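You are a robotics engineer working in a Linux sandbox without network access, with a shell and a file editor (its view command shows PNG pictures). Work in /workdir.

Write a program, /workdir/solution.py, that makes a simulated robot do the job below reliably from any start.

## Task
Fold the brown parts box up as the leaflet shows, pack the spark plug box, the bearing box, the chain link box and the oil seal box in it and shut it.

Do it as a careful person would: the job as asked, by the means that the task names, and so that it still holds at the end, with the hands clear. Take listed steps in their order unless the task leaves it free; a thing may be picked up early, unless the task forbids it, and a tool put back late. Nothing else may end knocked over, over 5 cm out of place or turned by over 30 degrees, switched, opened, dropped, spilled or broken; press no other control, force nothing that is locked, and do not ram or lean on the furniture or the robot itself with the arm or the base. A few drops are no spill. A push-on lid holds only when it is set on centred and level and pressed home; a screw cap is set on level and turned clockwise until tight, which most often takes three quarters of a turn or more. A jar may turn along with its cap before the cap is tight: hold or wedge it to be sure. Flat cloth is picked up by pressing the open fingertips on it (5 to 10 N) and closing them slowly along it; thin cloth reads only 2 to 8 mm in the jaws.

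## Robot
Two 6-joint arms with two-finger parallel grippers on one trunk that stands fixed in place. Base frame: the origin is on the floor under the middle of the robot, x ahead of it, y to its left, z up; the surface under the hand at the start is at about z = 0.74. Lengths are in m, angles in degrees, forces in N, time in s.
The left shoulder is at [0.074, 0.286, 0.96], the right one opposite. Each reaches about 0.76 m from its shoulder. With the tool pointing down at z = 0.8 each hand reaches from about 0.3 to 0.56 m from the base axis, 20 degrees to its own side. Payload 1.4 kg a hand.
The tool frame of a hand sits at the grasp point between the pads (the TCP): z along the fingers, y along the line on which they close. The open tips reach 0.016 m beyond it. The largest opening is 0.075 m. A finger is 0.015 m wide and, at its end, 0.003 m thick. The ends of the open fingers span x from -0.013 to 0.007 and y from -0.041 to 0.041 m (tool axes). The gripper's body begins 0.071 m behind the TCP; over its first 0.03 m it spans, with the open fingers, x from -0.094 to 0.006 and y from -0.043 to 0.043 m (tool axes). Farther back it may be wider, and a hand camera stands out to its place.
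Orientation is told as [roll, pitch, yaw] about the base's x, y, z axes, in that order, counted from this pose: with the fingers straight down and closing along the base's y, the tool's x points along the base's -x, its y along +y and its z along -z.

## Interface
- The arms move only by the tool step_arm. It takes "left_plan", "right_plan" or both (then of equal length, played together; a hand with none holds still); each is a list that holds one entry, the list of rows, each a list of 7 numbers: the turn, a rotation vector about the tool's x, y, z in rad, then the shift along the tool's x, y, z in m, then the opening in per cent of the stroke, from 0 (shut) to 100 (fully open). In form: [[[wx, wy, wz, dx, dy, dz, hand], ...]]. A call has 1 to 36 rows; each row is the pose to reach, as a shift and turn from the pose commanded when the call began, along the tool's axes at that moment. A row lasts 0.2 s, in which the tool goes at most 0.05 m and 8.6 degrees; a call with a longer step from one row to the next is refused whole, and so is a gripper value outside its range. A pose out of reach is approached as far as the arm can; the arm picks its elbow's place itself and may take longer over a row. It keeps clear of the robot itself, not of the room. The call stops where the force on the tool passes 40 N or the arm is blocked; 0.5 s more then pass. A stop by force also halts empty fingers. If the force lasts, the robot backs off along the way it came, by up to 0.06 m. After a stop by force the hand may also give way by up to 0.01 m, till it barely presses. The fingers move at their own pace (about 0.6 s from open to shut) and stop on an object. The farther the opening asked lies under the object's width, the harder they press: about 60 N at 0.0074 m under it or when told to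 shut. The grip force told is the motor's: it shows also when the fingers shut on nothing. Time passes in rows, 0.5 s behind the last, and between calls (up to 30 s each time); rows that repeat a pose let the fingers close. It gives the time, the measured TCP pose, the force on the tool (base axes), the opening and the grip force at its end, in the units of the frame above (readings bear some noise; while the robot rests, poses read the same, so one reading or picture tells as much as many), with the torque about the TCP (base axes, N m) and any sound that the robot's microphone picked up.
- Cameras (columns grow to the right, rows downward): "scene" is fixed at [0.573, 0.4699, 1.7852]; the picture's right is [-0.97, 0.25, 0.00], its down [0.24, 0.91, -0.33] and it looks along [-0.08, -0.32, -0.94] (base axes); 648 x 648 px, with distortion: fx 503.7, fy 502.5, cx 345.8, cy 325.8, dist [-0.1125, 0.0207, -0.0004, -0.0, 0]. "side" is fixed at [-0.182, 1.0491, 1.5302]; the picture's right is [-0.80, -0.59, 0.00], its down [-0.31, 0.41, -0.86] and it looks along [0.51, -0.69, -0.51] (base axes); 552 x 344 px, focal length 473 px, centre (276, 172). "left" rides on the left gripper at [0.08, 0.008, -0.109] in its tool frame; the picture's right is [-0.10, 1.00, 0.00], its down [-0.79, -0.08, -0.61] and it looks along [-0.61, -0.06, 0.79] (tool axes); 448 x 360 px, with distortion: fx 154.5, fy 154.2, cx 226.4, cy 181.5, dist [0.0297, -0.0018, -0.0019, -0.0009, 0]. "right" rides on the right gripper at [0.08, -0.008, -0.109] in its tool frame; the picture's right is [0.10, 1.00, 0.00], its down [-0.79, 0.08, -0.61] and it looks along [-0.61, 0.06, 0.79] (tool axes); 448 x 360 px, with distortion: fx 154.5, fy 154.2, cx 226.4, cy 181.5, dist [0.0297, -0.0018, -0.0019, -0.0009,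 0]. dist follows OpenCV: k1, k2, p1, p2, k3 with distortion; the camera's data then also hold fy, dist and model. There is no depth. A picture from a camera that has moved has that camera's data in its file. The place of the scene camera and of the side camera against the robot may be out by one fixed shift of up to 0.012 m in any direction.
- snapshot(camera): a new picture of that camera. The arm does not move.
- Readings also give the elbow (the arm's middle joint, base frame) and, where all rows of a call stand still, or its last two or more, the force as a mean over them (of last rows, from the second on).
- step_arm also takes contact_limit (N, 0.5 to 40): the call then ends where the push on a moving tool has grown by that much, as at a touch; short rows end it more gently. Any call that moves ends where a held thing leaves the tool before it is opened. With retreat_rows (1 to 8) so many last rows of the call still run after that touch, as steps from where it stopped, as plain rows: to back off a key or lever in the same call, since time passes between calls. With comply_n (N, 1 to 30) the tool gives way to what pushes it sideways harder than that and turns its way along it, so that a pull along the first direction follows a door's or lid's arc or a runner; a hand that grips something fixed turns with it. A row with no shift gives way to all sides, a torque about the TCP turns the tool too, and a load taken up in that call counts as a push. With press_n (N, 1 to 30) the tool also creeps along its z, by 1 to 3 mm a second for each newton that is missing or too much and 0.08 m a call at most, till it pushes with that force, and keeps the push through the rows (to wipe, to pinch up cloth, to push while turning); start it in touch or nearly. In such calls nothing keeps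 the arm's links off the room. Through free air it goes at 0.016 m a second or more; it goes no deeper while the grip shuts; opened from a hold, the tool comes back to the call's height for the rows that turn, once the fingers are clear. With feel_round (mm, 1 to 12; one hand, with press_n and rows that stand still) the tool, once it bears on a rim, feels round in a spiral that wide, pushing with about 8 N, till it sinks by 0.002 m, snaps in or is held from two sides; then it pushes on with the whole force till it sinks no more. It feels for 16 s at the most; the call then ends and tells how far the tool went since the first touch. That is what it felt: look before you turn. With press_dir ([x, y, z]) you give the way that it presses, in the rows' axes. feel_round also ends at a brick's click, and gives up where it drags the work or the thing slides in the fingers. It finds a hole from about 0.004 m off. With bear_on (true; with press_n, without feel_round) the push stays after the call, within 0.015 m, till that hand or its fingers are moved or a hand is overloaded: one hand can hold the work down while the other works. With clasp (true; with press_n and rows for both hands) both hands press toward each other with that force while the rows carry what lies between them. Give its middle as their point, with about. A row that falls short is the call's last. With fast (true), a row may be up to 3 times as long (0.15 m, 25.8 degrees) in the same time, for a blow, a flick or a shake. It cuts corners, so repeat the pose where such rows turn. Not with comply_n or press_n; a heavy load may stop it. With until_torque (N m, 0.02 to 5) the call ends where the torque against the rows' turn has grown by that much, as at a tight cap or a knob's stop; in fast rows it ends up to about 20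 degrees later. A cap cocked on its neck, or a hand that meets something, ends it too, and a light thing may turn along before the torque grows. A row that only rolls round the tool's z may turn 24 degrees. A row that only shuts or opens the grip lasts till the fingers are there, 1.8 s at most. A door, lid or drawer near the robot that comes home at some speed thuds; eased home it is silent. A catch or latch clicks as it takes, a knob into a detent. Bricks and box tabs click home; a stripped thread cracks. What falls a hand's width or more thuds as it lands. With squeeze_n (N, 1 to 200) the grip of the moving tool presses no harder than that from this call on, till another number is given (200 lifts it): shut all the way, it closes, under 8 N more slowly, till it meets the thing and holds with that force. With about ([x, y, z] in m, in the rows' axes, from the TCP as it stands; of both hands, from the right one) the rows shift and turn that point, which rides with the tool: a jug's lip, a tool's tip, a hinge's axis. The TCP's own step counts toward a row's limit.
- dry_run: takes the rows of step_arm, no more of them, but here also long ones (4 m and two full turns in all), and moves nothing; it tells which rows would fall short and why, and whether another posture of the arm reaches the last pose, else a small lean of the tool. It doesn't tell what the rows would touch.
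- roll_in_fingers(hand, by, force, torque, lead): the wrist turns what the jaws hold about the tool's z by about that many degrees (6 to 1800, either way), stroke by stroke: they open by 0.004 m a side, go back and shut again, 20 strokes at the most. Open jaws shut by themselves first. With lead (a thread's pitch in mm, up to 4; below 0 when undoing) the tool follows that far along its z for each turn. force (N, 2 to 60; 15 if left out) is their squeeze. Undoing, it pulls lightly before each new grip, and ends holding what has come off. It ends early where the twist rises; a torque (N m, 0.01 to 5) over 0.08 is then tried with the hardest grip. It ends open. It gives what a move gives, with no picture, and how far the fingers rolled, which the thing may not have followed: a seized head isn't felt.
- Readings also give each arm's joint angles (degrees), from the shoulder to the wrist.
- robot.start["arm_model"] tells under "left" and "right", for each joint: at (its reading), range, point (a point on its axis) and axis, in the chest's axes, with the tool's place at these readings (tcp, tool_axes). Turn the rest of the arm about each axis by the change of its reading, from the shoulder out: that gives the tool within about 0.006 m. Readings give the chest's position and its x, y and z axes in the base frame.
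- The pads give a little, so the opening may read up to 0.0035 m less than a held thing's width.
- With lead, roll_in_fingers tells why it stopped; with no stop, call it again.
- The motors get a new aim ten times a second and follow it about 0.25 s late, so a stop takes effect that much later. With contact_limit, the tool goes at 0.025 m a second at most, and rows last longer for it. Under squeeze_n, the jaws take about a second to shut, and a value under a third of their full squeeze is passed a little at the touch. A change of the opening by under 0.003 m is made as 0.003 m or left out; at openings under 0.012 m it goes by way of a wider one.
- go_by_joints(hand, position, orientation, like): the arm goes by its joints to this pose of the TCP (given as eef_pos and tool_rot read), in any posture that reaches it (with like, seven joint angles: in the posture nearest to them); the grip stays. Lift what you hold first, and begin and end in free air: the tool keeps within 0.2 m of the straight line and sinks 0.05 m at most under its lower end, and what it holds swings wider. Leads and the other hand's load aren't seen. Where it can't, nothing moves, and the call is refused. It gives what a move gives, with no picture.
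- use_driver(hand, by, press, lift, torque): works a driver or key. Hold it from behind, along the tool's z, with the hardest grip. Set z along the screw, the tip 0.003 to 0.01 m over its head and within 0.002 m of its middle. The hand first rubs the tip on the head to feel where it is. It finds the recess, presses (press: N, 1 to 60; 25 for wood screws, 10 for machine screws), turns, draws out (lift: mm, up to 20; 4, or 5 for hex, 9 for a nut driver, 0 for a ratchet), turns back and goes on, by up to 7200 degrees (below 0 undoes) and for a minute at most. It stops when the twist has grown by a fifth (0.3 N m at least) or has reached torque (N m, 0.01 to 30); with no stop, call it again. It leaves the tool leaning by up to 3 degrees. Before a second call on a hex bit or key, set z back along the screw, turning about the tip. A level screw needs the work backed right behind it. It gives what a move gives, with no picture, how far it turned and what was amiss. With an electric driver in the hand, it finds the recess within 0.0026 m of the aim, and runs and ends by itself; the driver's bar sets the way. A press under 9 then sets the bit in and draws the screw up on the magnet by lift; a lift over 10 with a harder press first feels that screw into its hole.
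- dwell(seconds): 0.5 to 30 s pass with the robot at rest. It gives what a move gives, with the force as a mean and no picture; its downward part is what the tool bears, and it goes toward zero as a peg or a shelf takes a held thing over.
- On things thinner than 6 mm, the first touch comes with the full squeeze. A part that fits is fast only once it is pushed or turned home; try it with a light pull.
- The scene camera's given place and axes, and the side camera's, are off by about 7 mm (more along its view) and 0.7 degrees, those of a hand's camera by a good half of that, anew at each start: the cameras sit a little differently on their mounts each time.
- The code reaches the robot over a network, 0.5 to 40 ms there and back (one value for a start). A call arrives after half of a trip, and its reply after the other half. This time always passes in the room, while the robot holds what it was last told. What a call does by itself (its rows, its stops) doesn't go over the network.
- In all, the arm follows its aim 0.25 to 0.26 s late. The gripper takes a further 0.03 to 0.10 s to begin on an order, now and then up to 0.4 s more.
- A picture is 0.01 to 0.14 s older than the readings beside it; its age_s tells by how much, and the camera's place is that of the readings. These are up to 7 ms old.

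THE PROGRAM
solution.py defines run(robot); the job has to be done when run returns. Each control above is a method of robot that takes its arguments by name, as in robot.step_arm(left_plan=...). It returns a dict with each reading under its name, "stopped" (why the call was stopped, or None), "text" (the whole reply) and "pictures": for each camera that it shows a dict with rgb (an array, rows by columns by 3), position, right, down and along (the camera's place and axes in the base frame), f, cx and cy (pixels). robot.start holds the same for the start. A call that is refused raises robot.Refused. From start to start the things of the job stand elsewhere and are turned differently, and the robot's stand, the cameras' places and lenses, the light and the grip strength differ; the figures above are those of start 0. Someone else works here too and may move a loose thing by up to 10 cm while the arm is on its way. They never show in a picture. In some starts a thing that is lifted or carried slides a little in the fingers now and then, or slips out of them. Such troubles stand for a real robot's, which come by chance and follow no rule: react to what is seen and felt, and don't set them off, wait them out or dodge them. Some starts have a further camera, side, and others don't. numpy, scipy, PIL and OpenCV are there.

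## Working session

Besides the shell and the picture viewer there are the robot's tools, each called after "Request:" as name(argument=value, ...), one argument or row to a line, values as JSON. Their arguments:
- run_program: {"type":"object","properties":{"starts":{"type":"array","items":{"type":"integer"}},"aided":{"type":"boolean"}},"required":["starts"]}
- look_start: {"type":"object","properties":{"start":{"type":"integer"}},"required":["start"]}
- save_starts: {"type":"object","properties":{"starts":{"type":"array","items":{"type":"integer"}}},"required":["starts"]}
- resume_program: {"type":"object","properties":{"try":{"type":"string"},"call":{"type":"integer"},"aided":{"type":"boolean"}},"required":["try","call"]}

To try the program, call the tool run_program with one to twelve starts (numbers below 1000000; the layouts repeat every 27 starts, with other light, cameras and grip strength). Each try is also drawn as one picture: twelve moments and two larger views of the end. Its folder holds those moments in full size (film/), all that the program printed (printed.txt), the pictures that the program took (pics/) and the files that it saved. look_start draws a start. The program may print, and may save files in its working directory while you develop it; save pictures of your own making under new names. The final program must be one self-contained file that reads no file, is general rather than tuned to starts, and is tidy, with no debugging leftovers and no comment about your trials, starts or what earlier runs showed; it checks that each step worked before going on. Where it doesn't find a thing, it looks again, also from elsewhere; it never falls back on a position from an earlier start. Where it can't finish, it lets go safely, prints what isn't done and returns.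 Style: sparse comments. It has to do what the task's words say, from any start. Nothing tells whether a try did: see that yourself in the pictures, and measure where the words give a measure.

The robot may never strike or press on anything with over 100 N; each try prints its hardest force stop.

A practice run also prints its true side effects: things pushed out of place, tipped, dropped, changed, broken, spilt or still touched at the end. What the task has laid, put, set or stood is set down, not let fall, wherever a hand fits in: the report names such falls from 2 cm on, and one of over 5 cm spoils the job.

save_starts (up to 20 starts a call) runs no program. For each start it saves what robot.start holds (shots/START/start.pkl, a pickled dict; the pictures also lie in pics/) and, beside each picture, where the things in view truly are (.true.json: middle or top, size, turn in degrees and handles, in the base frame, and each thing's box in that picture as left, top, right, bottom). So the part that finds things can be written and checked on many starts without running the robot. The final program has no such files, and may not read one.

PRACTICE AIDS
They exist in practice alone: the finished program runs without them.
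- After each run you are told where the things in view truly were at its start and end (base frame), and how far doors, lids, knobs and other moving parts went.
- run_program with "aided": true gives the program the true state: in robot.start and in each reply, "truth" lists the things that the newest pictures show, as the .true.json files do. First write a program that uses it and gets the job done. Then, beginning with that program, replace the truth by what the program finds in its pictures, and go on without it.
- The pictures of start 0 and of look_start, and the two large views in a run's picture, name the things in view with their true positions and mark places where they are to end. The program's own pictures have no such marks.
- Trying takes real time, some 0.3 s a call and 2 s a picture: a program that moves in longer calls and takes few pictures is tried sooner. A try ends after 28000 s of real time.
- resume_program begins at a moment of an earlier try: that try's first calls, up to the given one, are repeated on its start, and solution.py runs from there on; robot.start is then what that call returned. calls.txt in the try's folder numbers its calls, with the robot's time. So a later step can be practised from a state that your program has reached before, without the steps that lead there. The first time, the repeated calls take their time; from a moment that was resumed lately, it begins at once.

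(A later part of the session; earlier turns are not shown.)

View /tmp/m1.png

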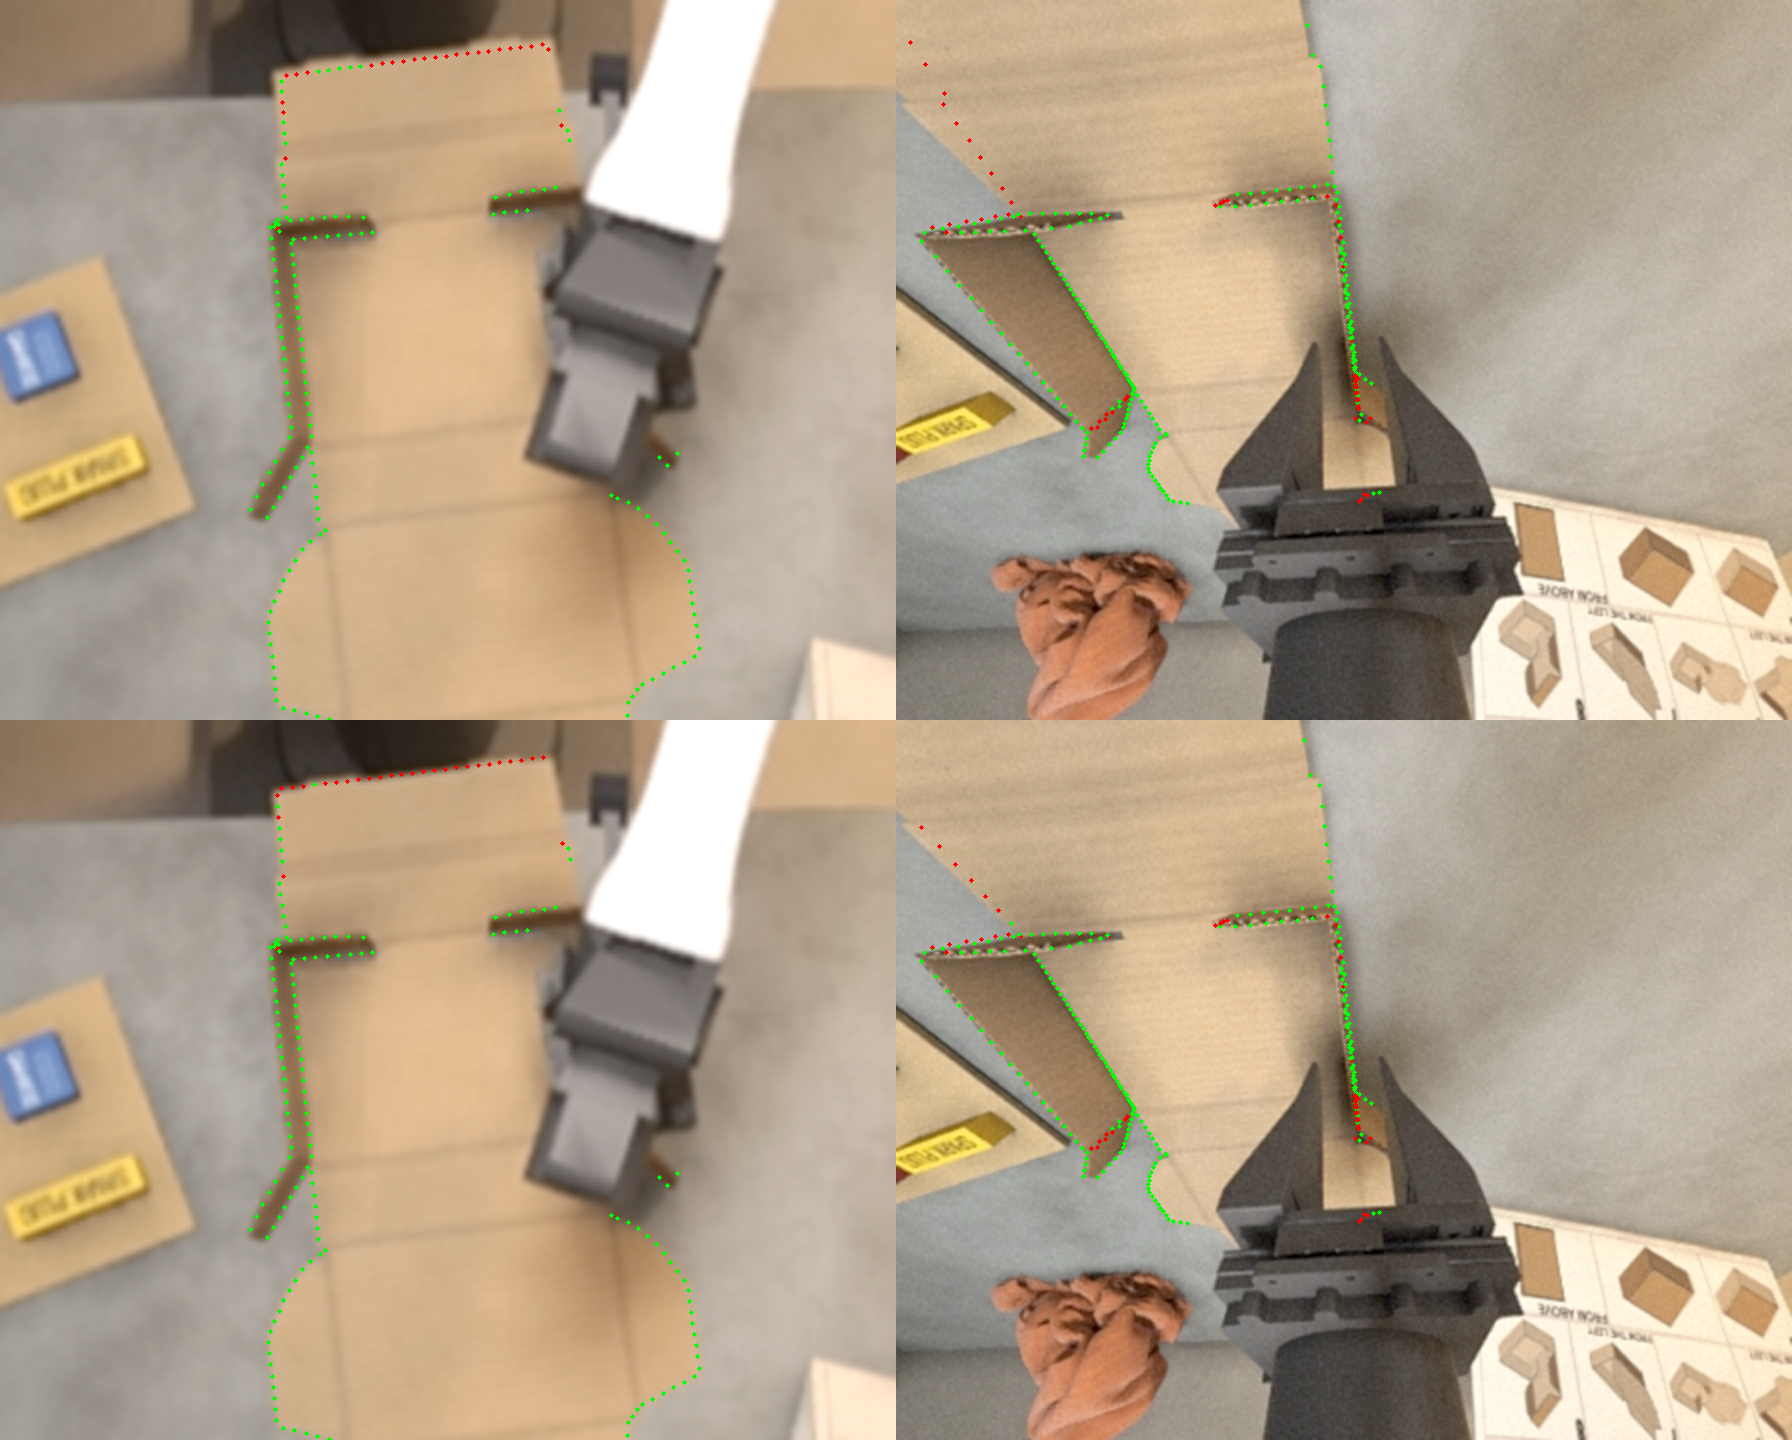

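View /tmp/m.png

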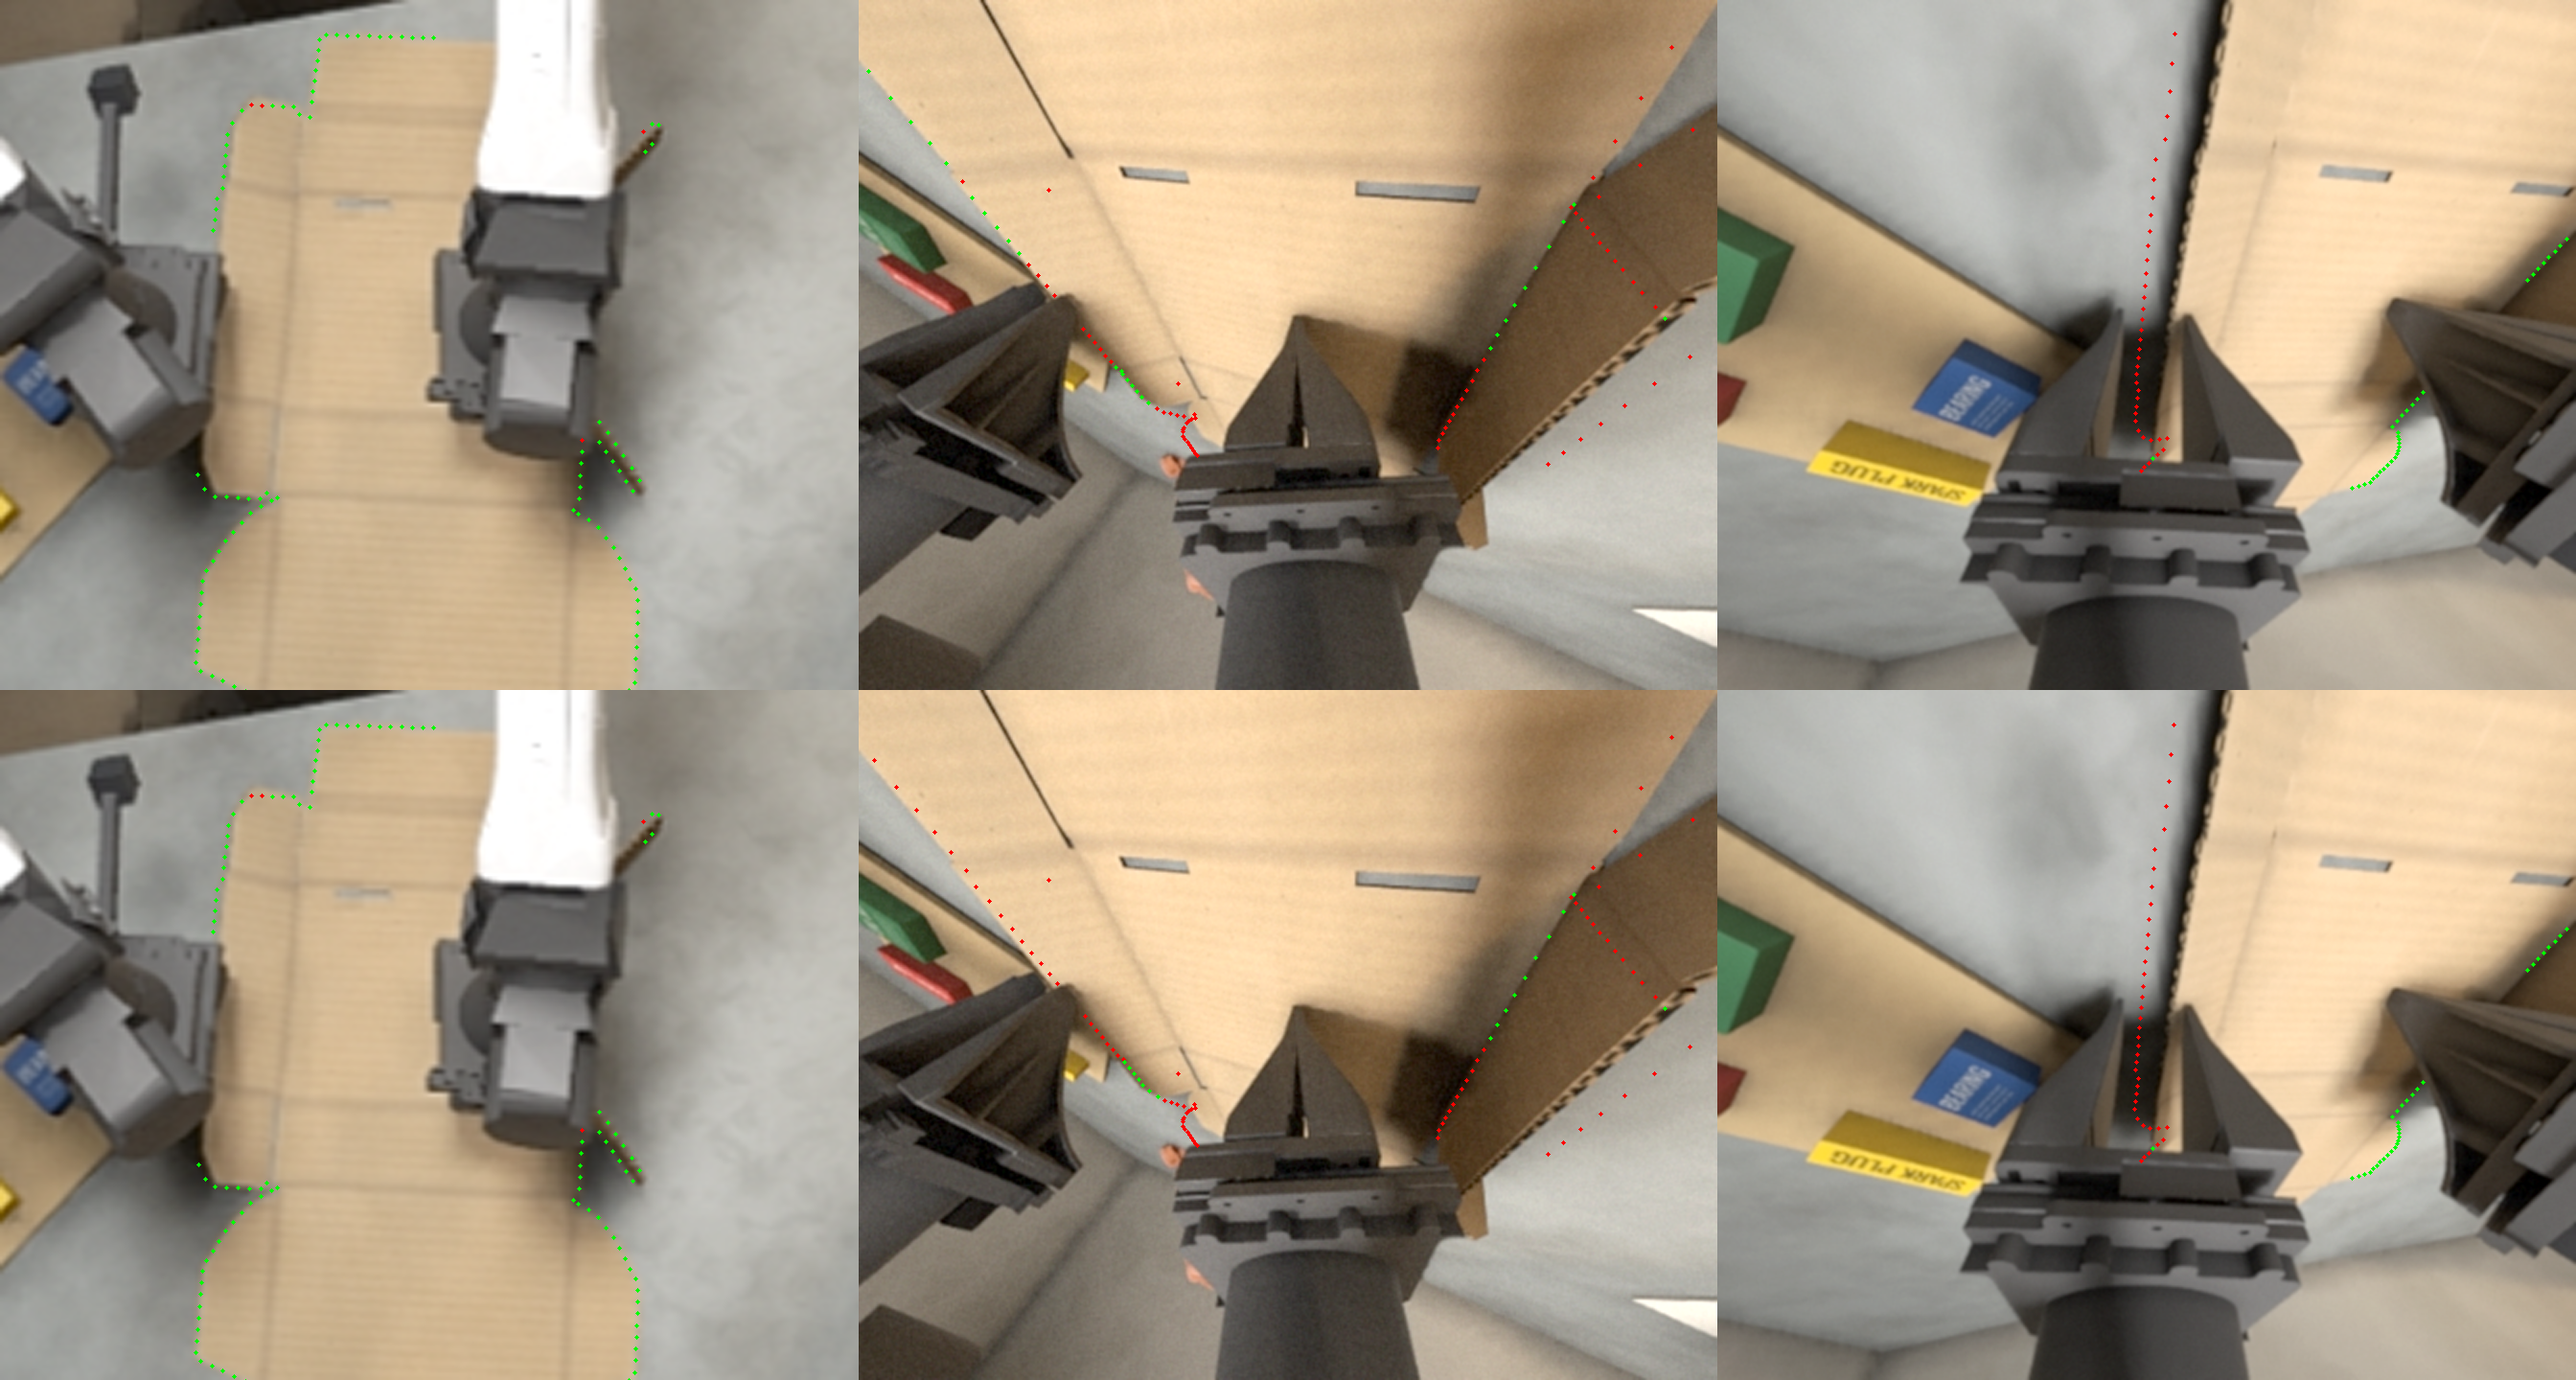

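```bash
cd /workdir && ls && ls src dev | head -100 && diff -r src dev/src_102 && echo same && cat src/h_fold.py
```

```text
dev
pics
runs
shots
solution.py
src
start0
dev:
__pycache__
base.py
bot0.py
build.py
cal0.pkl
cal0.py
cal1.py
cal2.py
cal3.py
d1.py
dry.py
ends.py
exp.py
final_100.py
final_102.py
fing.py
flatfit.py
gl
gs
handview.py
harness.py
herr.py
herr2.py
items_test.py
l2
l7.py
lab.py
lay.py
layouts.pkl
lc
leaf.py
lg
ll
ls_
margin.py
mont.py
offs.pkl
prim.py
r19.py
re_fin.py
re_inspect.py
re_look.py
show.py
sj.py
sp.py
src_100
src_102
strain.py
sub.py
tmpl.py
view.py
vis.py

src:
__pycache__
a_geom.py
b_card.py
c_arm.py
d_eye.py
e_table.py
f_bench.py
g_place.py
h_fold.py
i_shut.py
j_run.py
same
from g_place import *  # build: drop


def touch(angles, name, x, y, R, tip=TIP, opening=0):
    """Where the tip is when the fingers touch a panel's outer face at (x, y), and the way they push."""
    T = fold(angles)[name]
    point = apply(T, (x, y, 0))
    fingers = apply(inv(T), (finger_points(opening) - tip) @ R.T + point)
    return point - T[:3, 2] * fingers[beyond(PANELS[name][3], fingers) < 0.5, 2].max(initial=0), T[:3, 2]


class Folder(Mover):
    """Puts the walls up. Each crease is bent well past its angle, because the card springs back."""

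    def pushing(self, angles, name, x, y, R, force, gap=0, speed=70, lowest=3):
        point, normal = touch({**self.angles, **angles}, name, x, y, R)
        point -= gap * normal
        return self.way((*point[:2], max(point[2], lowest)), R, opening=0, push=force * normal, speed=speed)

    def hold(self, side, spot, lean, force, inward=0):
        """One hand holds the box down while the other, already near its work, looks at it."""
        point, R = vec(side * spot[0], spot[1], THICK), hand(side, *lean)
        self.travel(side, self.way(point - 70 * R[:, 2], R, opening=0))
        self.stay(-side)
        self.go(side, self.way(point + 10 * Z, R), self.way(point, R, speed=40), self.way(point, R, push=-0.6 * force * Z))
        down = np.clip(1.6 * force - self.arms[side].force[2], 0.6 * force, 1.3 * force)
        self.go(side, *[self.way(point, R, push=(-side * k * inward, 0, -down)) for k in (0, 1)])
        self.look(-side)

    def steer(self, side, *legs):
        """Moves along legs of ways, each shifted to make up for how far the tip had strayed."""
        shift = np.zeros(3)
        for ways in legs:
            self.go(side, *[Way(way.point + shift, way.R, way.tip, way.opening, way.push, way.speed) for way in ways])
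            shift += 0.7 * (ways[-1].point - self.arms[side].tip(ways[-1].tip))
            shift *= min(1, 14 / norm(shift))

    def back_off(self, side, by=85):
        T = self.arms[side].jacobian(self.arms[side].goal)[0]
        self.go(side, *[Way(apply(T, TIP) - d * T[:3, 2], T[:3, :3]) for d in (0, by)])

    def start_side(self, s):
        """Pries a flat side up by pushing hard on its edge, so that friction lifts it; tells whether the finger held."""
        R, u, root = hand(s, 8), s * X, vec(s * 96.5, 0, 0)
        tip = TIP + (0, 15 * np.sign(R[:, 1] @ u), 0)

        def at(reach, up, push=(0, 0, 0), speed=150):
            return self.way(root + reach * u + up * Z, R, tip, 30, push, speed)

        self.go(s, at(61, 20), at(60, 6, speed=50), at(60, 0, -7 * Z, 25), at(51.5, 0, -7 * u - 4 * Z, 20), at(51.5, 0, -3 * u - 12 * Z))
        z = self.here(s, tip)[2]
        self.go(s, at(51.5, z, -26 * u - 14 * Z))
        root += u * np.clip((self.here(s, tip) - root) @ u - 51.5, -9, 0)
        ways = [at(51.5, z, -26 * u - 10 * Z)]
        for a in range(0, 41, 5):
            push = -26 * min(1, 1.3 - a / 70) * (u * cos(a / 2) + Z * sin(a / 2)) + min(2.5, a / 5) * (Z * cos(a) - u * sin(a))
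            ways.append(at(51.5 * cos(a), z + 51.5 * sin(a), push, 20))
        self.go(s, *ways)
        x, _, z = self.here(s, tip) - root
        self.go(s, at(s * x, z), at(s * x + 4, z + 2), at(70, 28))
        return s * x > 25

    def fold_side(self, name):
        s, R = name[1], hand(name[1], 28, 6)
        self.place("side", "front ear", "front")
        self.travel(s, self.way((s * 170, 0, 70), hand(s, 8), opening=30))
        self.hold(-s, *(((60, 0), (32, 10)) if self.angles["side", -s] < 30 else ((10, 0), (22, 10))), 32, 8)
        for _ in range(3):
            if self.angles[name] < 9:
                held = self.start_side(s)
                self.look(*BOTH, expect={name: 15 if held else 0})
        if self.angles[name] < 9:
            raise Failed("the side won't come off the table")
        first = max(20, int(self.angles[name]))
        self.go(s, self.way((s * 160, 0, 22), R, opening=0), self.way((s * 156, 0, 8), R),
                *[self.pushing({name: a}, name, s * 138, 0, R, 4, speed=50) for a in (*range(first, 178, 10), 178)])
        self.wait(1.5)
        self.go(s, *[self.pushing({name: a}, name, s * 140, 0, R, 0) for a in (120, 100, 80, 65)], self.way((s * 140, 0, 80), R))
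        self.back_off(-s)
        self.look(s, expect={name: 86, ("front ear", s): -35, ("back ear", s): -35})

    def fold_ear(self, name):
        s, front = name[1], name[0] == "front ear"

        def at(a, force=1.2, speed=70):
            marks = (0, 45, 90, 150)
            R = hand(s, between(a, marks, (32, 20, 8, 3)))
            if front:
                R = hand(s, between(a, marks, (32, 25, 12, 5)), between(a, (0, 45, 110, 150), (15, 28, 28, 15)),
                         between(a, (0, 60, 120), (-10, -30, 0)))
            y = between(a, (30, 90), (120, 113))
            return self.pushing({name: a}, name, s * between(a, (30, 90), (113, 128)), -y if front else y, R, force, speed=speed)

        self.place(*(("front ear", "front") if front else ("back ear", "back", "pack")))
        first = min(self.angles[name], 75) - 15
        self.travel(s, at(first, 0).backed(70))
        self.hold(-s, (35, 45 if front else -30), (18, 10), 16)
        self.steer(s, [at(first, 0, 120), *map(at, np.arange(first + 15, 110, 15))], *[[at(a)] for a in (115, 130, 145, 160, 160)])
        self.wait(3)
        self.note("ear", ("left" if s < 0 else "right",))  # build: drop
        ways = [at(a, 0, 100) for a in range(145, 60, -15)]
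        self.go(s, *ways, ways[-1].moved(60 * Z))
        self.back_off(-s)
        self.look(s, expect={name: 88})

    def tip_over(self, name):
        """Tips the box on the hinge of a flat wall, so that the table gives the crease its first bend."""
        sense, angle, R = (-1, 60, hand(LEAD, 0, -3)) if name == "front" else (1, 50, hand(LEAD, 0, 40))

        def at(a, down):
            T = turn_about(-sense * X, sense * 71.6 * Y, a)
            return self.way(apply(T, grip), T[:3, :3] @ R, TCP, push=-down * Z)

        for least in (14, 11, 8):
            grip = self.take_wall(R)
            self.go(LEAD, *[at(a, 3) for a in np.linspace(0, angle, 8)[1:]])
            self.wait(2)
            self.go(LEAD, *[at(a, 1) for a in np.linspace(angle, 0, 8)[1:]])
            self.leave_wall(grip, R)
            self.look(LEAD, expect={name: 16})
            if self.angles[name] > least:
                return
        raise Failed(f"the {name} wall stays flat")

    def press_in(self, part, spot, lean, angle):
        """Pushes the two sides, or the two wings, toward each other."""
        def at(s, a, force=0):
            return self.pushing({(part, s): a}, (part, s), s * spot[0], spot[1], hand(s, *lean), force)

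        for s in BOTH:
            self.travel(s, at(s, 62).moved(55 * Z))
        self.stay(*BOTH)
        self.move({s: [at(s, 62), at(s, 85, 1), *[at(s, angle, 3)] * 4, at(s, 66), at(s, 66).moved(55 * Z)] for s in BOTH})

    def roll_front(self):
        """Stands the front wall up, rolls it over the ears and pinches its tabs home."""
        s, x, R = LEAD, LEAD * 55, hand(LEAD, 16, 3, 90)

        def fingertip(opening, which=1):
            return TIP + (0, which * np.sign(R[1, 1]) * (opening / 2 + 0.7), 0)

        def edge(a, force=3, off=0, up=0):
            R, down = hand(s, 16, between(a, (40, 90), (16, 3)), 90), between(a, (15, 90), (12, 18))
            point = on_card({**self.angles, "front": a}, "inner", x, -184) + down * R[:, 2] + (0, -off - 1.5 - 0.12 * down, up)
            return self.way(point, R, opening=0, push=force * vec(0, 1, cos(a)), speed=70)

        def over(a, force):
            top, opening = between(a, (0, 40, 90), (0, 26, 72)), min(60, 10 + a)
            point, normal = touch({"front": 88, "top": top, "inner": a - top}, "inner", x, -167.4, R, fingertip(opening), opening)
            return self.way(point, R, fingertip(opening), opening, force * normal, 60)

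        def astride(a, force=3, off=0, back=42, opening=STROKE):
            point = on_card({"front": a}, "front", x, -113, off)
            return self.way(point, hand(s, 16, back, 90), fingertip(opening, -1), opening, force * vec(0, sin(a), cos(a)), 70)

        def down(a):
            along, normal = vec(0, sin(a), cos(a)), vec(0, cos(a), -sin(a))
            point = (x, -65, 53) + 44 * along - 1.5 * normal
            opening = np.clip(point[1] + 79, 12, 60)
            return self.way(point, R, fingertip(opening), opening, 4 * normal + 3 * along, 50)

        self.place("front")
        if self.angles["front"] < 8:
            self.tip_over("front")
        # With the sides upright, the ears lie level under the front wall's top.
        self.press_in("side", (138, 0), (28, 6), 96)
        self.angles.update({("side", side): 88.0 for side in BOTH})
        bent, first = self.angles["inner"] > 25, self.angles["front"]
        self.travel(s, astride(first, 0, 10).backed(60) if bent else edge(first, 0, 12, 55))
        self.hold(HELP, (39, 22), (23, 3, 30), 28)
        if bent:
            self.go(s, astride(first, 0, 10).backed(35), astride(first, 0, 10), *map(astride, np.linspace(first, 90, 5)),
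                    astride(90, back=25, opening=58), astride(90, back=8, opening=48))
        else:
            self.go(s, edge(first, 0, 12, 30), edge(first, 0, 12), *map(edge, np.linspace(first, 90, 9)))
            self.angles["front"] = 52.0
            self.go(s, *[over(a, 3) for a in (30, 45, 60, 60)])
            self.go(s, *[over(a, 4) for a in (75, 88, 88)], down(90))
        self.angles["inner"] = 52.0
        for leg in ((105,), (120, 135), (150, 160), (170, 180)):
            self.go(s, *map(down, leg))
            self.spoil("roll", leg)  # build: drop
        for rock in (0, -8, -13, -17, 0, 8, -8, -15, -20):
            self.go(s, *[self.way((x, -68.5, 10), rot(X, rock) @ R, opening=0)] * 4)
            if self.clicks > 1:
                break
        log("   rock", rock)  # build: drop
        self.go(s, *[self.way((x, -68.5, 10), R, opening=opening) for opening in (0, 0, 0, 30, 30)], self.way((x, -68, 95), R))
        self.back_off(HELP)
        if self.clicks < 2:
            raise Failed("the front wall's tabs haven't clicked home")

    def seat_front(self):
        s, R, top = LEAD, hand(LEAD, 8, -6), vec(LEAD * 20, -66.5, 55)
        self.fixed = {"front", "inner", *itertools.product(("side", "front ear"), BOTH)}
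        self.angles.update(dict.fromkeys(self.fixed, 90.0))
        self.park(HELP)
        self.travel(s, self.way(top + 45 * Z, R, opening=0))
        self.stay(s)
        self.go(s, self.way(top + 6 * Z, R), self.way(top, R, speed=40), *[self.way(top, R, push=-19 * Z)] * 2)
        self.back_off(s, 50)
        self.note("seated", ("left",))  # build: drop
        self.seated = True

    def raise_back(self):
        s, R = LEAD, hand(LEAD, 48, 12)

        def at(a, force, lid=0, gap=0):
            return self.pushing({"back": a, "lid": lid}, ("wing", s), s * 116, 200, R, force, gap, 100, 11)

        self.place("back", "pack")
        if self.angles["back"] < 8:
            self.tip_over("back")
        outward = s * self.B[:3, 0]
        self.travel(s, at(self.angles["back"], 0, gap=6).moved(40 * outward + 50 * Z))
        self.hold(HELP, (35, -35), (22, 15, 45), 18)
        first = self.angles["back"]
        under = at(first, 0, gap=6)
        self.go(s, under.moved(32 * outward), under, *[at(a, 2.5) for a in np.linspace(first, 90, 9)], at(90, 2.5, 8))
        self.look(s, expect={"back": 88, "lid": 6})
        raised = self.angles["back"] > 70
        ways = [at(a, 0) for a in (80, 65, 50, 35)]
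        self.go(s, *ways, ways[-1].moved(45 * outward))
        self.back_off(HELP)
        self.angles["lid"] = 0.0
        self.look(s, expect={"back": 35})
        self.raised = raised
```

```bash
cd /workdir && cp dev/final_102.py solution.py && cat src/f_bench.py
```

```text
from e_table import *  # build: drop

BOTH = (LEFT, RIGHT)
AHEAD = rot(Z, -90)
SWING = {"side": (0, 120), "front ear": (-50, 130), "back ear": (-50, 130), "front": (0, 96),
         "inner": (-4, 95), "back": (0, 96), "lid": (-10, 96), "wing": (-6, 130), "flap": (-6, 110)}
VIEWS = [(30, 20, 120, 10, 10, 0), (0, 20, 110, 30, 10, 80), (20, 40, 100, 40, 25, 0), (40, 70, 80, 5, 30, 0),
         (10, 110, 80, 25, 20, 30), (0, -10, 80, 8, 0, 70), (30, 0, 80, 30, 10, -25), (40, 215, 70, 45, 22, 0)]


def hand(side, out=0, back=0, turn=0):
    """Fingers down, the hand leaning out to its own side and back toward the robot, its camera turned outward."""
    return facing((-side * np.tan(np.radians(out)), np.tan(np.radians(back)), -1), rot(Z, side * turn) @ -Y)


def outside(*distances):
    d = np.stack(np.broadcast_arrays(*distances), -1)
    return norm(d.clip(0)) + d.max(-1).clip(None, 0)


def block_gap(T, size, points):
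    x, y, z = np.moveaxis(apply(inv(T), points), -1, 0)
    return outside(np.abs(x) - size[0] / 2, np.abs(y) - size[1] / 2, np.where(z > size[2], z - size[2], -99))


def apart(A, B):
    """How far the box's walls lie apart in two of its poses."""
    return norm(A[:2, 3] - B[:2, 3]) + 2 * abs(wrap(yaw_of(A) - yaw_of(B)))


def belied(picture, B, angles):
    """How many of the packed things show where the card would cover them, or the other way round."""
    eye, count, unexplained = picture.T[:3, 3], 0, picture.showing - 1
    for top, like in picture.contents:
        points = apply(B, top)
        covered = first_hit(frames_of(B, angles), eye, points)[1] < norm(points - eye)
        count += (np.where(covered, 1, -1) * picture.at(like, picture.project(points)) > 0.25).all()
        unexplained -= not covered.all()
    return count + max(0, unexplained)


def merits(pictures, B, angles):
    return vec(*[Edges(picture, frames_of(B, angles)).merit() - 25 * belied(picture, B, angles) for picture in pictures])


def scan(pictures, B, angles, name, tied=0):
    """The angles with one hinge as the pictures bear it out best; the back wall may be tied to turn against it."""
    def turned(a):
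        return {**angles, "back": np.clip(angles["back"] - tied * (a - angles[name]), -3, 96), name: a}

    def best(trials):
        return max(trials, key=lambda a: merits(pictures, B, turned(a)).sum() - min(1.5, abs(a - angles[name]) / 12))

    coarse = best([angles[name], *range(*SWING[name if name in SWING else name[0]], 5)])
    return turned(best(coarse + np.arange(-3, 4, 1.5)))


def fit_box(pictures, B, angles, unsure, loose):
    """The box's pose and angles from a rough pose; the unsure hinges are searched all through their swing."""
    for picture in pictures:
        picture.correct(np.zeros(6))
    B, _ = align(pictures[:1], B, angles, (2, 5), reaches=(5, 3, 2))
    for picture in pictures[1:]:
        align([picture], B, angles, reaches=(6, 3))
        near, change = merits([picture], B, angles), picture.change
        picture.correct(np.zeros(6))
        align([picture], B, angles, reaches=(20, 12, 6, 3))
        if merits([picture], B, angles) < near:
            picture.correct(change)
    B, angles = align(pictures, B, angles, (1, 2), dict.fromkeys(loose, 2), (4, 2))
    for name in unsure * min(2, len(unsure)):
        angles = scan(pictures, B, angles, name)
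        if name == "lid":
            angles = scan(pictures, B, angles, name, tied=0.72)
    B, angles = align(pictures, B, angles, (1, 2), dict.fromkeys(unsure, 1.5), (3, 2))
    return merits(pictures, B, angles).clip(0).sum(), B, angles


class Bench(Rig):
    """What is known of the table: the box's pose B and its hinges' angles, and the things round it."""

    def __init__(self, robot):
        super().__init__(robot)
        self.angles = {name: 0.0 for name in HINGES if name != "top"}
        self.fixed, self.laid, self.packed = set(), set(), {}
        data = robot.start["pictures"]["scene"]
        self.scene, self.casts = camera_pose(data), {}
        picture = self.picture(data=data)
        self.find_blank(picture)
        self.survey(picture)

    def find_blank(self, picture):
        self.B, _ = find_card(picture, flat_pose(450, 150, 0), self.angles, (200, 280), 180)

    def way(self, point, R, tip=TIP, opening=None, push=(0, 0, 0), speed=150):
        """A way given in the box frame."""
        turn = self.B[:3, :3]
        return Way(apply(self.B, point), turn @ R, tip, opening, turn @ vec(*push), speed)

    def go(self, side, *ways, **options):
        self.move({side: ways}, **options)

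    def here(self, side, tip=TIP):
        return apply(inv(self.B), self.arms[side].tip(tip))

    def park(self, *sides, farther=0):
        for s in sides:
            way = Way((240 - farther / 3, -s * (350 + farther), 950), AHEAD @ hand(s, 0, 0, 20))
            if norm(self.arms[s].tip() - way.point) > 25:
                self.travel(s, way)

    def picture(self, side=None, data=None):
        """A picture from one hand's camera or else the scene camera, with the robot masked."""
        own = self.arms.get(side)
        camera = own.name if own else "scene"
        data = data or self.call("snapshot", camera=camera)["pictures"][camera]
        picture = Picture(data, own.now @ own.mount, (1.5, 3), own.tip()) if own else Picture(data, self.scene, (0.02, 0.5))
        picture.cast = self.casts.get(side, 0)
        for arm in self.arms.values():
            if arm is not own:
                picture.hide_spheres(arm.bulk(arm.q, arm.width))
        if own:
            for part in (finger_points(own.width, (-1,)), finger_points(own.width, (1,)), corners((-94, -60, -105), (6, 60, -68))):
                picture.hide_hull(apply(own.now, part))
        else:
            picture.contents = [(top, cv2.dilate(likeness(picture, name), np.ones((5, 5)))) for name, top in self.packed.items()]
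        return picture

    def now(self, *names):
        return {name: self.angles[name] for name in names}

    def look(self, *sides, expect=None):
        return self.locate([self.picture(side) for side in (None, *sides)], expect or {})

    def locate(self, pictures, *guesses, span=(120, 40)):
        """Finds the box anew; a guess holds likely angles of the hinges that have moved."""
        fits = []
        for guess in guesses:
            angles, unsure = {**self.angles, **guess}, list(guess)
            loose = [name for name, angle in angles.items() if angle and name not in self.fixed]
            own = [fit_box(pictures, self.B, angles, unsure, loose)]
            for shape in [own[0][2], angles][:1 + bool(guess)]:
                found, _ = find_card(pictures[0], self.B, shape, *span)
                if min(apart(found, fit[1]) for fit in own) > 7:
                    own.append(fit_box(pictures, found, angles, unsure, loose))
            fits += own
        merit, B, angles = max(fits, key=lambda fit: fit[0])
        if merit < 12:
            raise Failed("the box isn't seen")
        self.B, self.angles = B, angles
        return pictures

    def survey(self, picture):
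        """Finds the things round the box in a scene picture."""
        self.edge, self.rag = find_table_edge(picture), find_rag(picture)
        self.leaflet, _ = find_leaflet(picture)
        seen = picture.robot.copy()
        for name, T in fold(self.angles).items():
            picture.hide_hull(apply(self.B @ T, [(x, y, 0) for x, y in PANELS[name][3]]))
        self.board, _ = find_board(picture)
        picture.robot = seen
        found = {name: find_item(picture, name, self.floor) for name in ITEMS if name not in self.packed}
        self.items = {name: item for name, item in found.items() if item}

    def floor(self, x, y):
        point = vec(x, y, TABLE)
        if block_gap(self.board, (*BOARD, BOARD_THICK), point) < 0:
            return TABLE + BOARD_THICK
        return TABLE + THICK * (beyond(PANELS["bottom"][3], apply(inv(self.B), point)) < 0)

    def clearance(self, points):
        x, y, z = np.moveaxis(apply(inv(self.leaflet), points), -1, 0)
        gaps = [outside(z * sin(LEAFLET_LEAN) - x * cos(LEAFLET_LEAN), np.abs(y) - LEAFLET[1] / 2, z - LEAFLET[0]),
                norm(points - self.rag[:3]) - self.rag[3], block_gap(self.board, (*BOARD, BOARD_THICK), points)]
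        return np.min(gaps + [block_gap(T, size, points) for T, size in self.items.values() if T[2, 3] != TABLE + THICK], 0)

    def card_gap(self, spheres):
        return min(slab_gap(spheres, self.B @ T, PANELS[name][3], 0, THICK) for name, T in fold(self.angles).items())

    def room(self, spheres):
        return min(super().room(spheres), (self.clearance(spheres[:, :3]) - spheres[:, 3]).min(), self.card_gap(spheres))

    def free(self, side, way):
        q, miss, _ = self.arms[side].solve(way.point, way.R)
        return miss < 3 and self.room(self.arms[side].bulk(q, STROKE)) > 20

    def sight(self, side):
        """The hand camera's picture of the blank with its true pose fitted, if the blank shows well in it."""
        picture = self.picture(side)
        picture.shift_by(self.B @ inv(find_card(picture, self.B, self.angles, 60, 12)[0]))
        picture.slack = (8, 40)
        align([picture], self.B, self.angles, reaches=(14, 9, 5, 3, 2))
        clear = Edges(picture, frames_of(self.B, self.angles)).find(2)
        return picture if len(clear) > 80 and clear.mean() > 0.42 else None

    def fit_arms(self, sights, seen):
        """Fits the joints' offsets and the blank's place to sights (side, joint angles, camera pose in the box frame)."""
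        def misses(u):
            self.B, rows = flat_pose(*u[:3]), [(u[:3] - place_of(seen)) / (20, 20, 2)]
            for s, own in zip(BOTH, u[3:].reshape(2, 9)):
                self.arms[s].offset, self.arms[s].shift = own[:6], own[6:]
                rows.append(own / np.repeat((3, 12), (6, 3)))
            for s, q, camera in sights:
                arm = self.arms[s]
                E = inv(pose(None, arm.shift) @ arm.fk(q + arm.offset) @ arm.mount) @ self.B @ camera
                E = arm.mount @ E @ inv(arm.mount)
                rows += [1.2 * rotvec(E[:3, :3]), 0.7 * (apply(E, TIP) - TIP)]
            return np.concatenate(rows)

        u = np.r_[self.B[:2, 3], yaw_of(seen) + wrap(yaw_of(self.B) - yaw_of(seen)),
                  *[np.r_[self.arms[s].offset, self.arms[s].shift] for s in BOTH]]
        misses(least_squares(misses, u, loss="soft_l1", f_scale=1.5, max_nfev=12).x)

    def fit_scene(self, picture, B):
        """Fits the scene camera's pose to the flat blank, which truly lies at B."""
        picture.believed, picture.slack = camera_pose(picture.data), (0.7, 15)
        picture.shift_by(B @ inv(self.B))
        align([picture], B, self.angles, reaches=(8, 5, 3, 2, 2))
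        self.scene, self.B = picture.T, B
        self.casts[None] = picture.cast = colour_cast(picture, B)
        self.survey(picture)

    def calibrate(self, views):
        """Measures how the hands and the scene camera truly lie, by looking at the flat blank."""
        self.park(*BOTH)
        self.look()
        seen, sights = self.B, []
        before = [(arm, arm.offset, arm.shift) for arm in self.arms.values()]
        for s in BOTH:
            arm, shots = self.arms[s], []
            for x, y, z, *posture in views:
                middle = np.minimum(self.B[:3, 3], (470, 170 - s * 60, TABLE))
                way = Way(np.minimum(middle + AHEAD @ (s * x, y, z), (635, 999, 999)), AHEAD @ hand(s, *posture), opening=STROKE)
                if not self.free(s, way):
                    continue
                self.travel(s, way)
                picture = self.sight(s)
                if picture:
                    shots.append((picture.data, arm.width))
                    self.casts[s] = colour_cast(picture, self.B)
                    sights.append((s, arm.q, inv(self.B) @ picture.T))
                    if len(shots) in (1, 3, 6):
                        arm.mount = fit_mount(arm.told_mount, shots)
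                    self.fit_arms(sights, seen)
            self.park(s)
        fitted, self.B = self.B, seen
        picture, = self.look()
        if apart(self.B, seen) > 4 or min(sum(sight[0] == s for sight in sights) for s in BOTH) < (len(views) + 1) // 2:
            for arm, offset, shift in before:
                arm.offset, arm.shift = offset, shift
            raise Failed("the blank wasn't seen well, or has moved")
        self.fit_scene(picture, fitted)
```

```bash
cd /workdir && cat src/j_run.py && cat dev/build.py && cat dev/gs
```

```text
from i_shut import *  # build: drop

SIDE_NAMES = {LEFT: "left", RIGHT: "right"}
LOOKOUTS = [(55, 0, 150, 8), (135, -20, 140, 15), (150, -50, 170, 10)]


class Job(Packer):
    sighted = calibrated = seated = raised = creased = False

    def __init__(self, robot):
        super().__init__(robot)
        self.tries = Counter()

    def first_sight(self):
        self.park(*BOTH)
        picture = self.picture()
        self.find_blank(picture)
        self.fit_scene(picture, self.B)
        self.calibrate(VIEWS[:3])
        self.sighted = True

    def prepare(self):
        self.place("side", "front ear", "front", slack=6)
        self.calibrate(VIEWS)
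        self.calibrated = True

    def steps(self):
        """Each step of the job: its name, whether it is done, how it may leave the hinges if it fails, and how it is done."""
        def bend(what, name, least, action, *also):
            side = "" if name in SWING else SIDE_NAMES[name[1]] + " "
            return f"fold the {side}{what}", self.creased or self.angles[name] > least, [self.now(*also, name)], action, name

        return [("find the blank", self.sighted, [{}], self.first_sight),
                ("lay the blank ready", self.calibrated, [{}], self.prepare),
                *[bend("side", ("side", s), 72, self.fold_side) for s in (LEAD, HELP)],
                *[bend("front ear", ("front ear", s), 74, self.fold_ear) for s in BOTH],
                ("lock the front wall", self.clicks > 1, [self.now("front", "inner"), {"front": 52, "inner": 52}], self.roll_front),
                ("press the front wall home", self.seated, [{}], self.seat_front),
                *[bend("back ear", ("back ear", s), 74, self.fold_ear) for s in BOTH],
                ("raise the back wall", self.raised, [self.now("back")], self.raise_back),
                *[(f"pack the {name}", name in self.packed, [{}], self.pack, name) for name in SLOTS],
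                *[bend("wing", ("wing", s), 82, self.crease, "back") for s in (LEAD, HELP)],
                bend("flap", "flap", 60 - 4 * self.tries["fold the flap"], self.crease, "back"),
                ("shut the lid", self.ajar() <= 6, LID_STATES, self.shut)]

    def inspect(self, *guesses):
        """Looks at the box with the arms out of the way, and then with each hand from above or aside."""
        picture = self.picture()
        picture.showing = sum(bool(find_item(picture, name, self.floor)) for name in self.packed)
        pictures = self.locate([picture], *guesses, span=(170, 60))
        for s in BOTH if self.sighted else ():
            ways = [self.way((s * x, y, z), hand(s, out, 5, 80), opening=STROKE) for x, y, z, out in LOOKOUTS]
            for way in [way for way in ways if self.free(s, way)][:1]:
                self.travel(s, way)
                pictures.append(self.picture(s))
                self.park(s)
        return self.locate(pictures, self.now(*guesses[0]), *guesses)

    def withdraw(self, side):
        """Puts back what the hand carries, lets go and draws back."""
        arm = self.arms[side]
        if arm.load:
            self.travel(side, self.source.moved(90 * Z))
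            self.set_down(self.source)
        arm.load = 0
        if arm.tip()[2] < TABLE + 160:
            way = arm.relaxed(arm.width + 14 if arm.width > arm.opening + 1.5 else None)
            self.go(side, way, way, way.backed(45), way.backed(45).moved(45 * Z))
        self.go(side, arm.relaxed(), squeeze_n=200)

    def clear_hands(self):
        with suppress(Failed):
            self.move({s: [arm.relaxed()] for s, arm in self.arms.items()})
        for action, side in itertools.product((self.withdraw, self.park), (RIGHT, LEFT)):
            with suppress(Failed):
                action(side)

    def recover(self, guesses):
        for _ in range(3):
            self.clear_hands()
            with suppress(Failed):
                for s in BOTH:
                    self.jump(s, self.arms[s].goal)
                self.survey(self.inspect(*guesses)[0])
                return self.note_packed()

    def work(self):
        """Does the first step that isn't done until all are; gives the names of those left undone."""
        while True:
            left = [step for step in self.steps() if not step[1]]
            if self.ajar() <= 6:
                return []
            if self.tries[left[0][0]] == 5:
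                return [step[0] for step in left]
            name, _, guesses, action, *arguments = left[0]
            self.attempt = self.tries[name]
            self.tries[name] += 1
            self.begin(name)  # build: drop
            try:
                action(*arguments)
            except Failed as trouble:
                print(f"{name}: {trouble}")
                self.recover(guesses)


def run(robot):
    job = Job(robot)
    undone = job.work()
    job.clear_hands()
    if undone:
        print("Not done:", "; ".join(undone))
import glob,re,sys
def build(keep=False):
    out=[]
    for f in sorted(glob.glob('/workdir/src/*.py')):
        L=[l for l in open(f) if '# build: drop' not in l or (keep and not l.startswith('from '))]
        out.append(''.join(L).strip('\n'))
    return '\n\n\n'.join(out)+'\n'
if __name__=='__main__':
    mode=sys.argv[1] if len(sys.argv)>1 else 'final'
    s=build(mode!='final')
    if mode!='final': s+=f'\n\nARGS={sys.argv[2:]!r}\n'+open('/workdir/dev/harness.py').read()
    open('/workdir/solution.py','w').write(s); compile(s,'solution.py','exec'); print(mode,len(s.splitlines()),'lines')
#!/bin/bash
for d in /workdir/runs/$1*; do echo == $(basename $d) $(grep ' t=.*cpu' $d/log.txt | cut -d' ' -f4- | uniq -cd | tr -s ' ' | tr '\n' ';') $(grep END $d/log.txt) $(grep inspect $d/log.txt | tail -1 | grep -o 'back=.*flap=[-0-9/]*'); grep '!!\|#\|Error' $d/log.txt | grep -v 'click' | sed 's/(the readings.*one//' | cut -c1-130; done
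```

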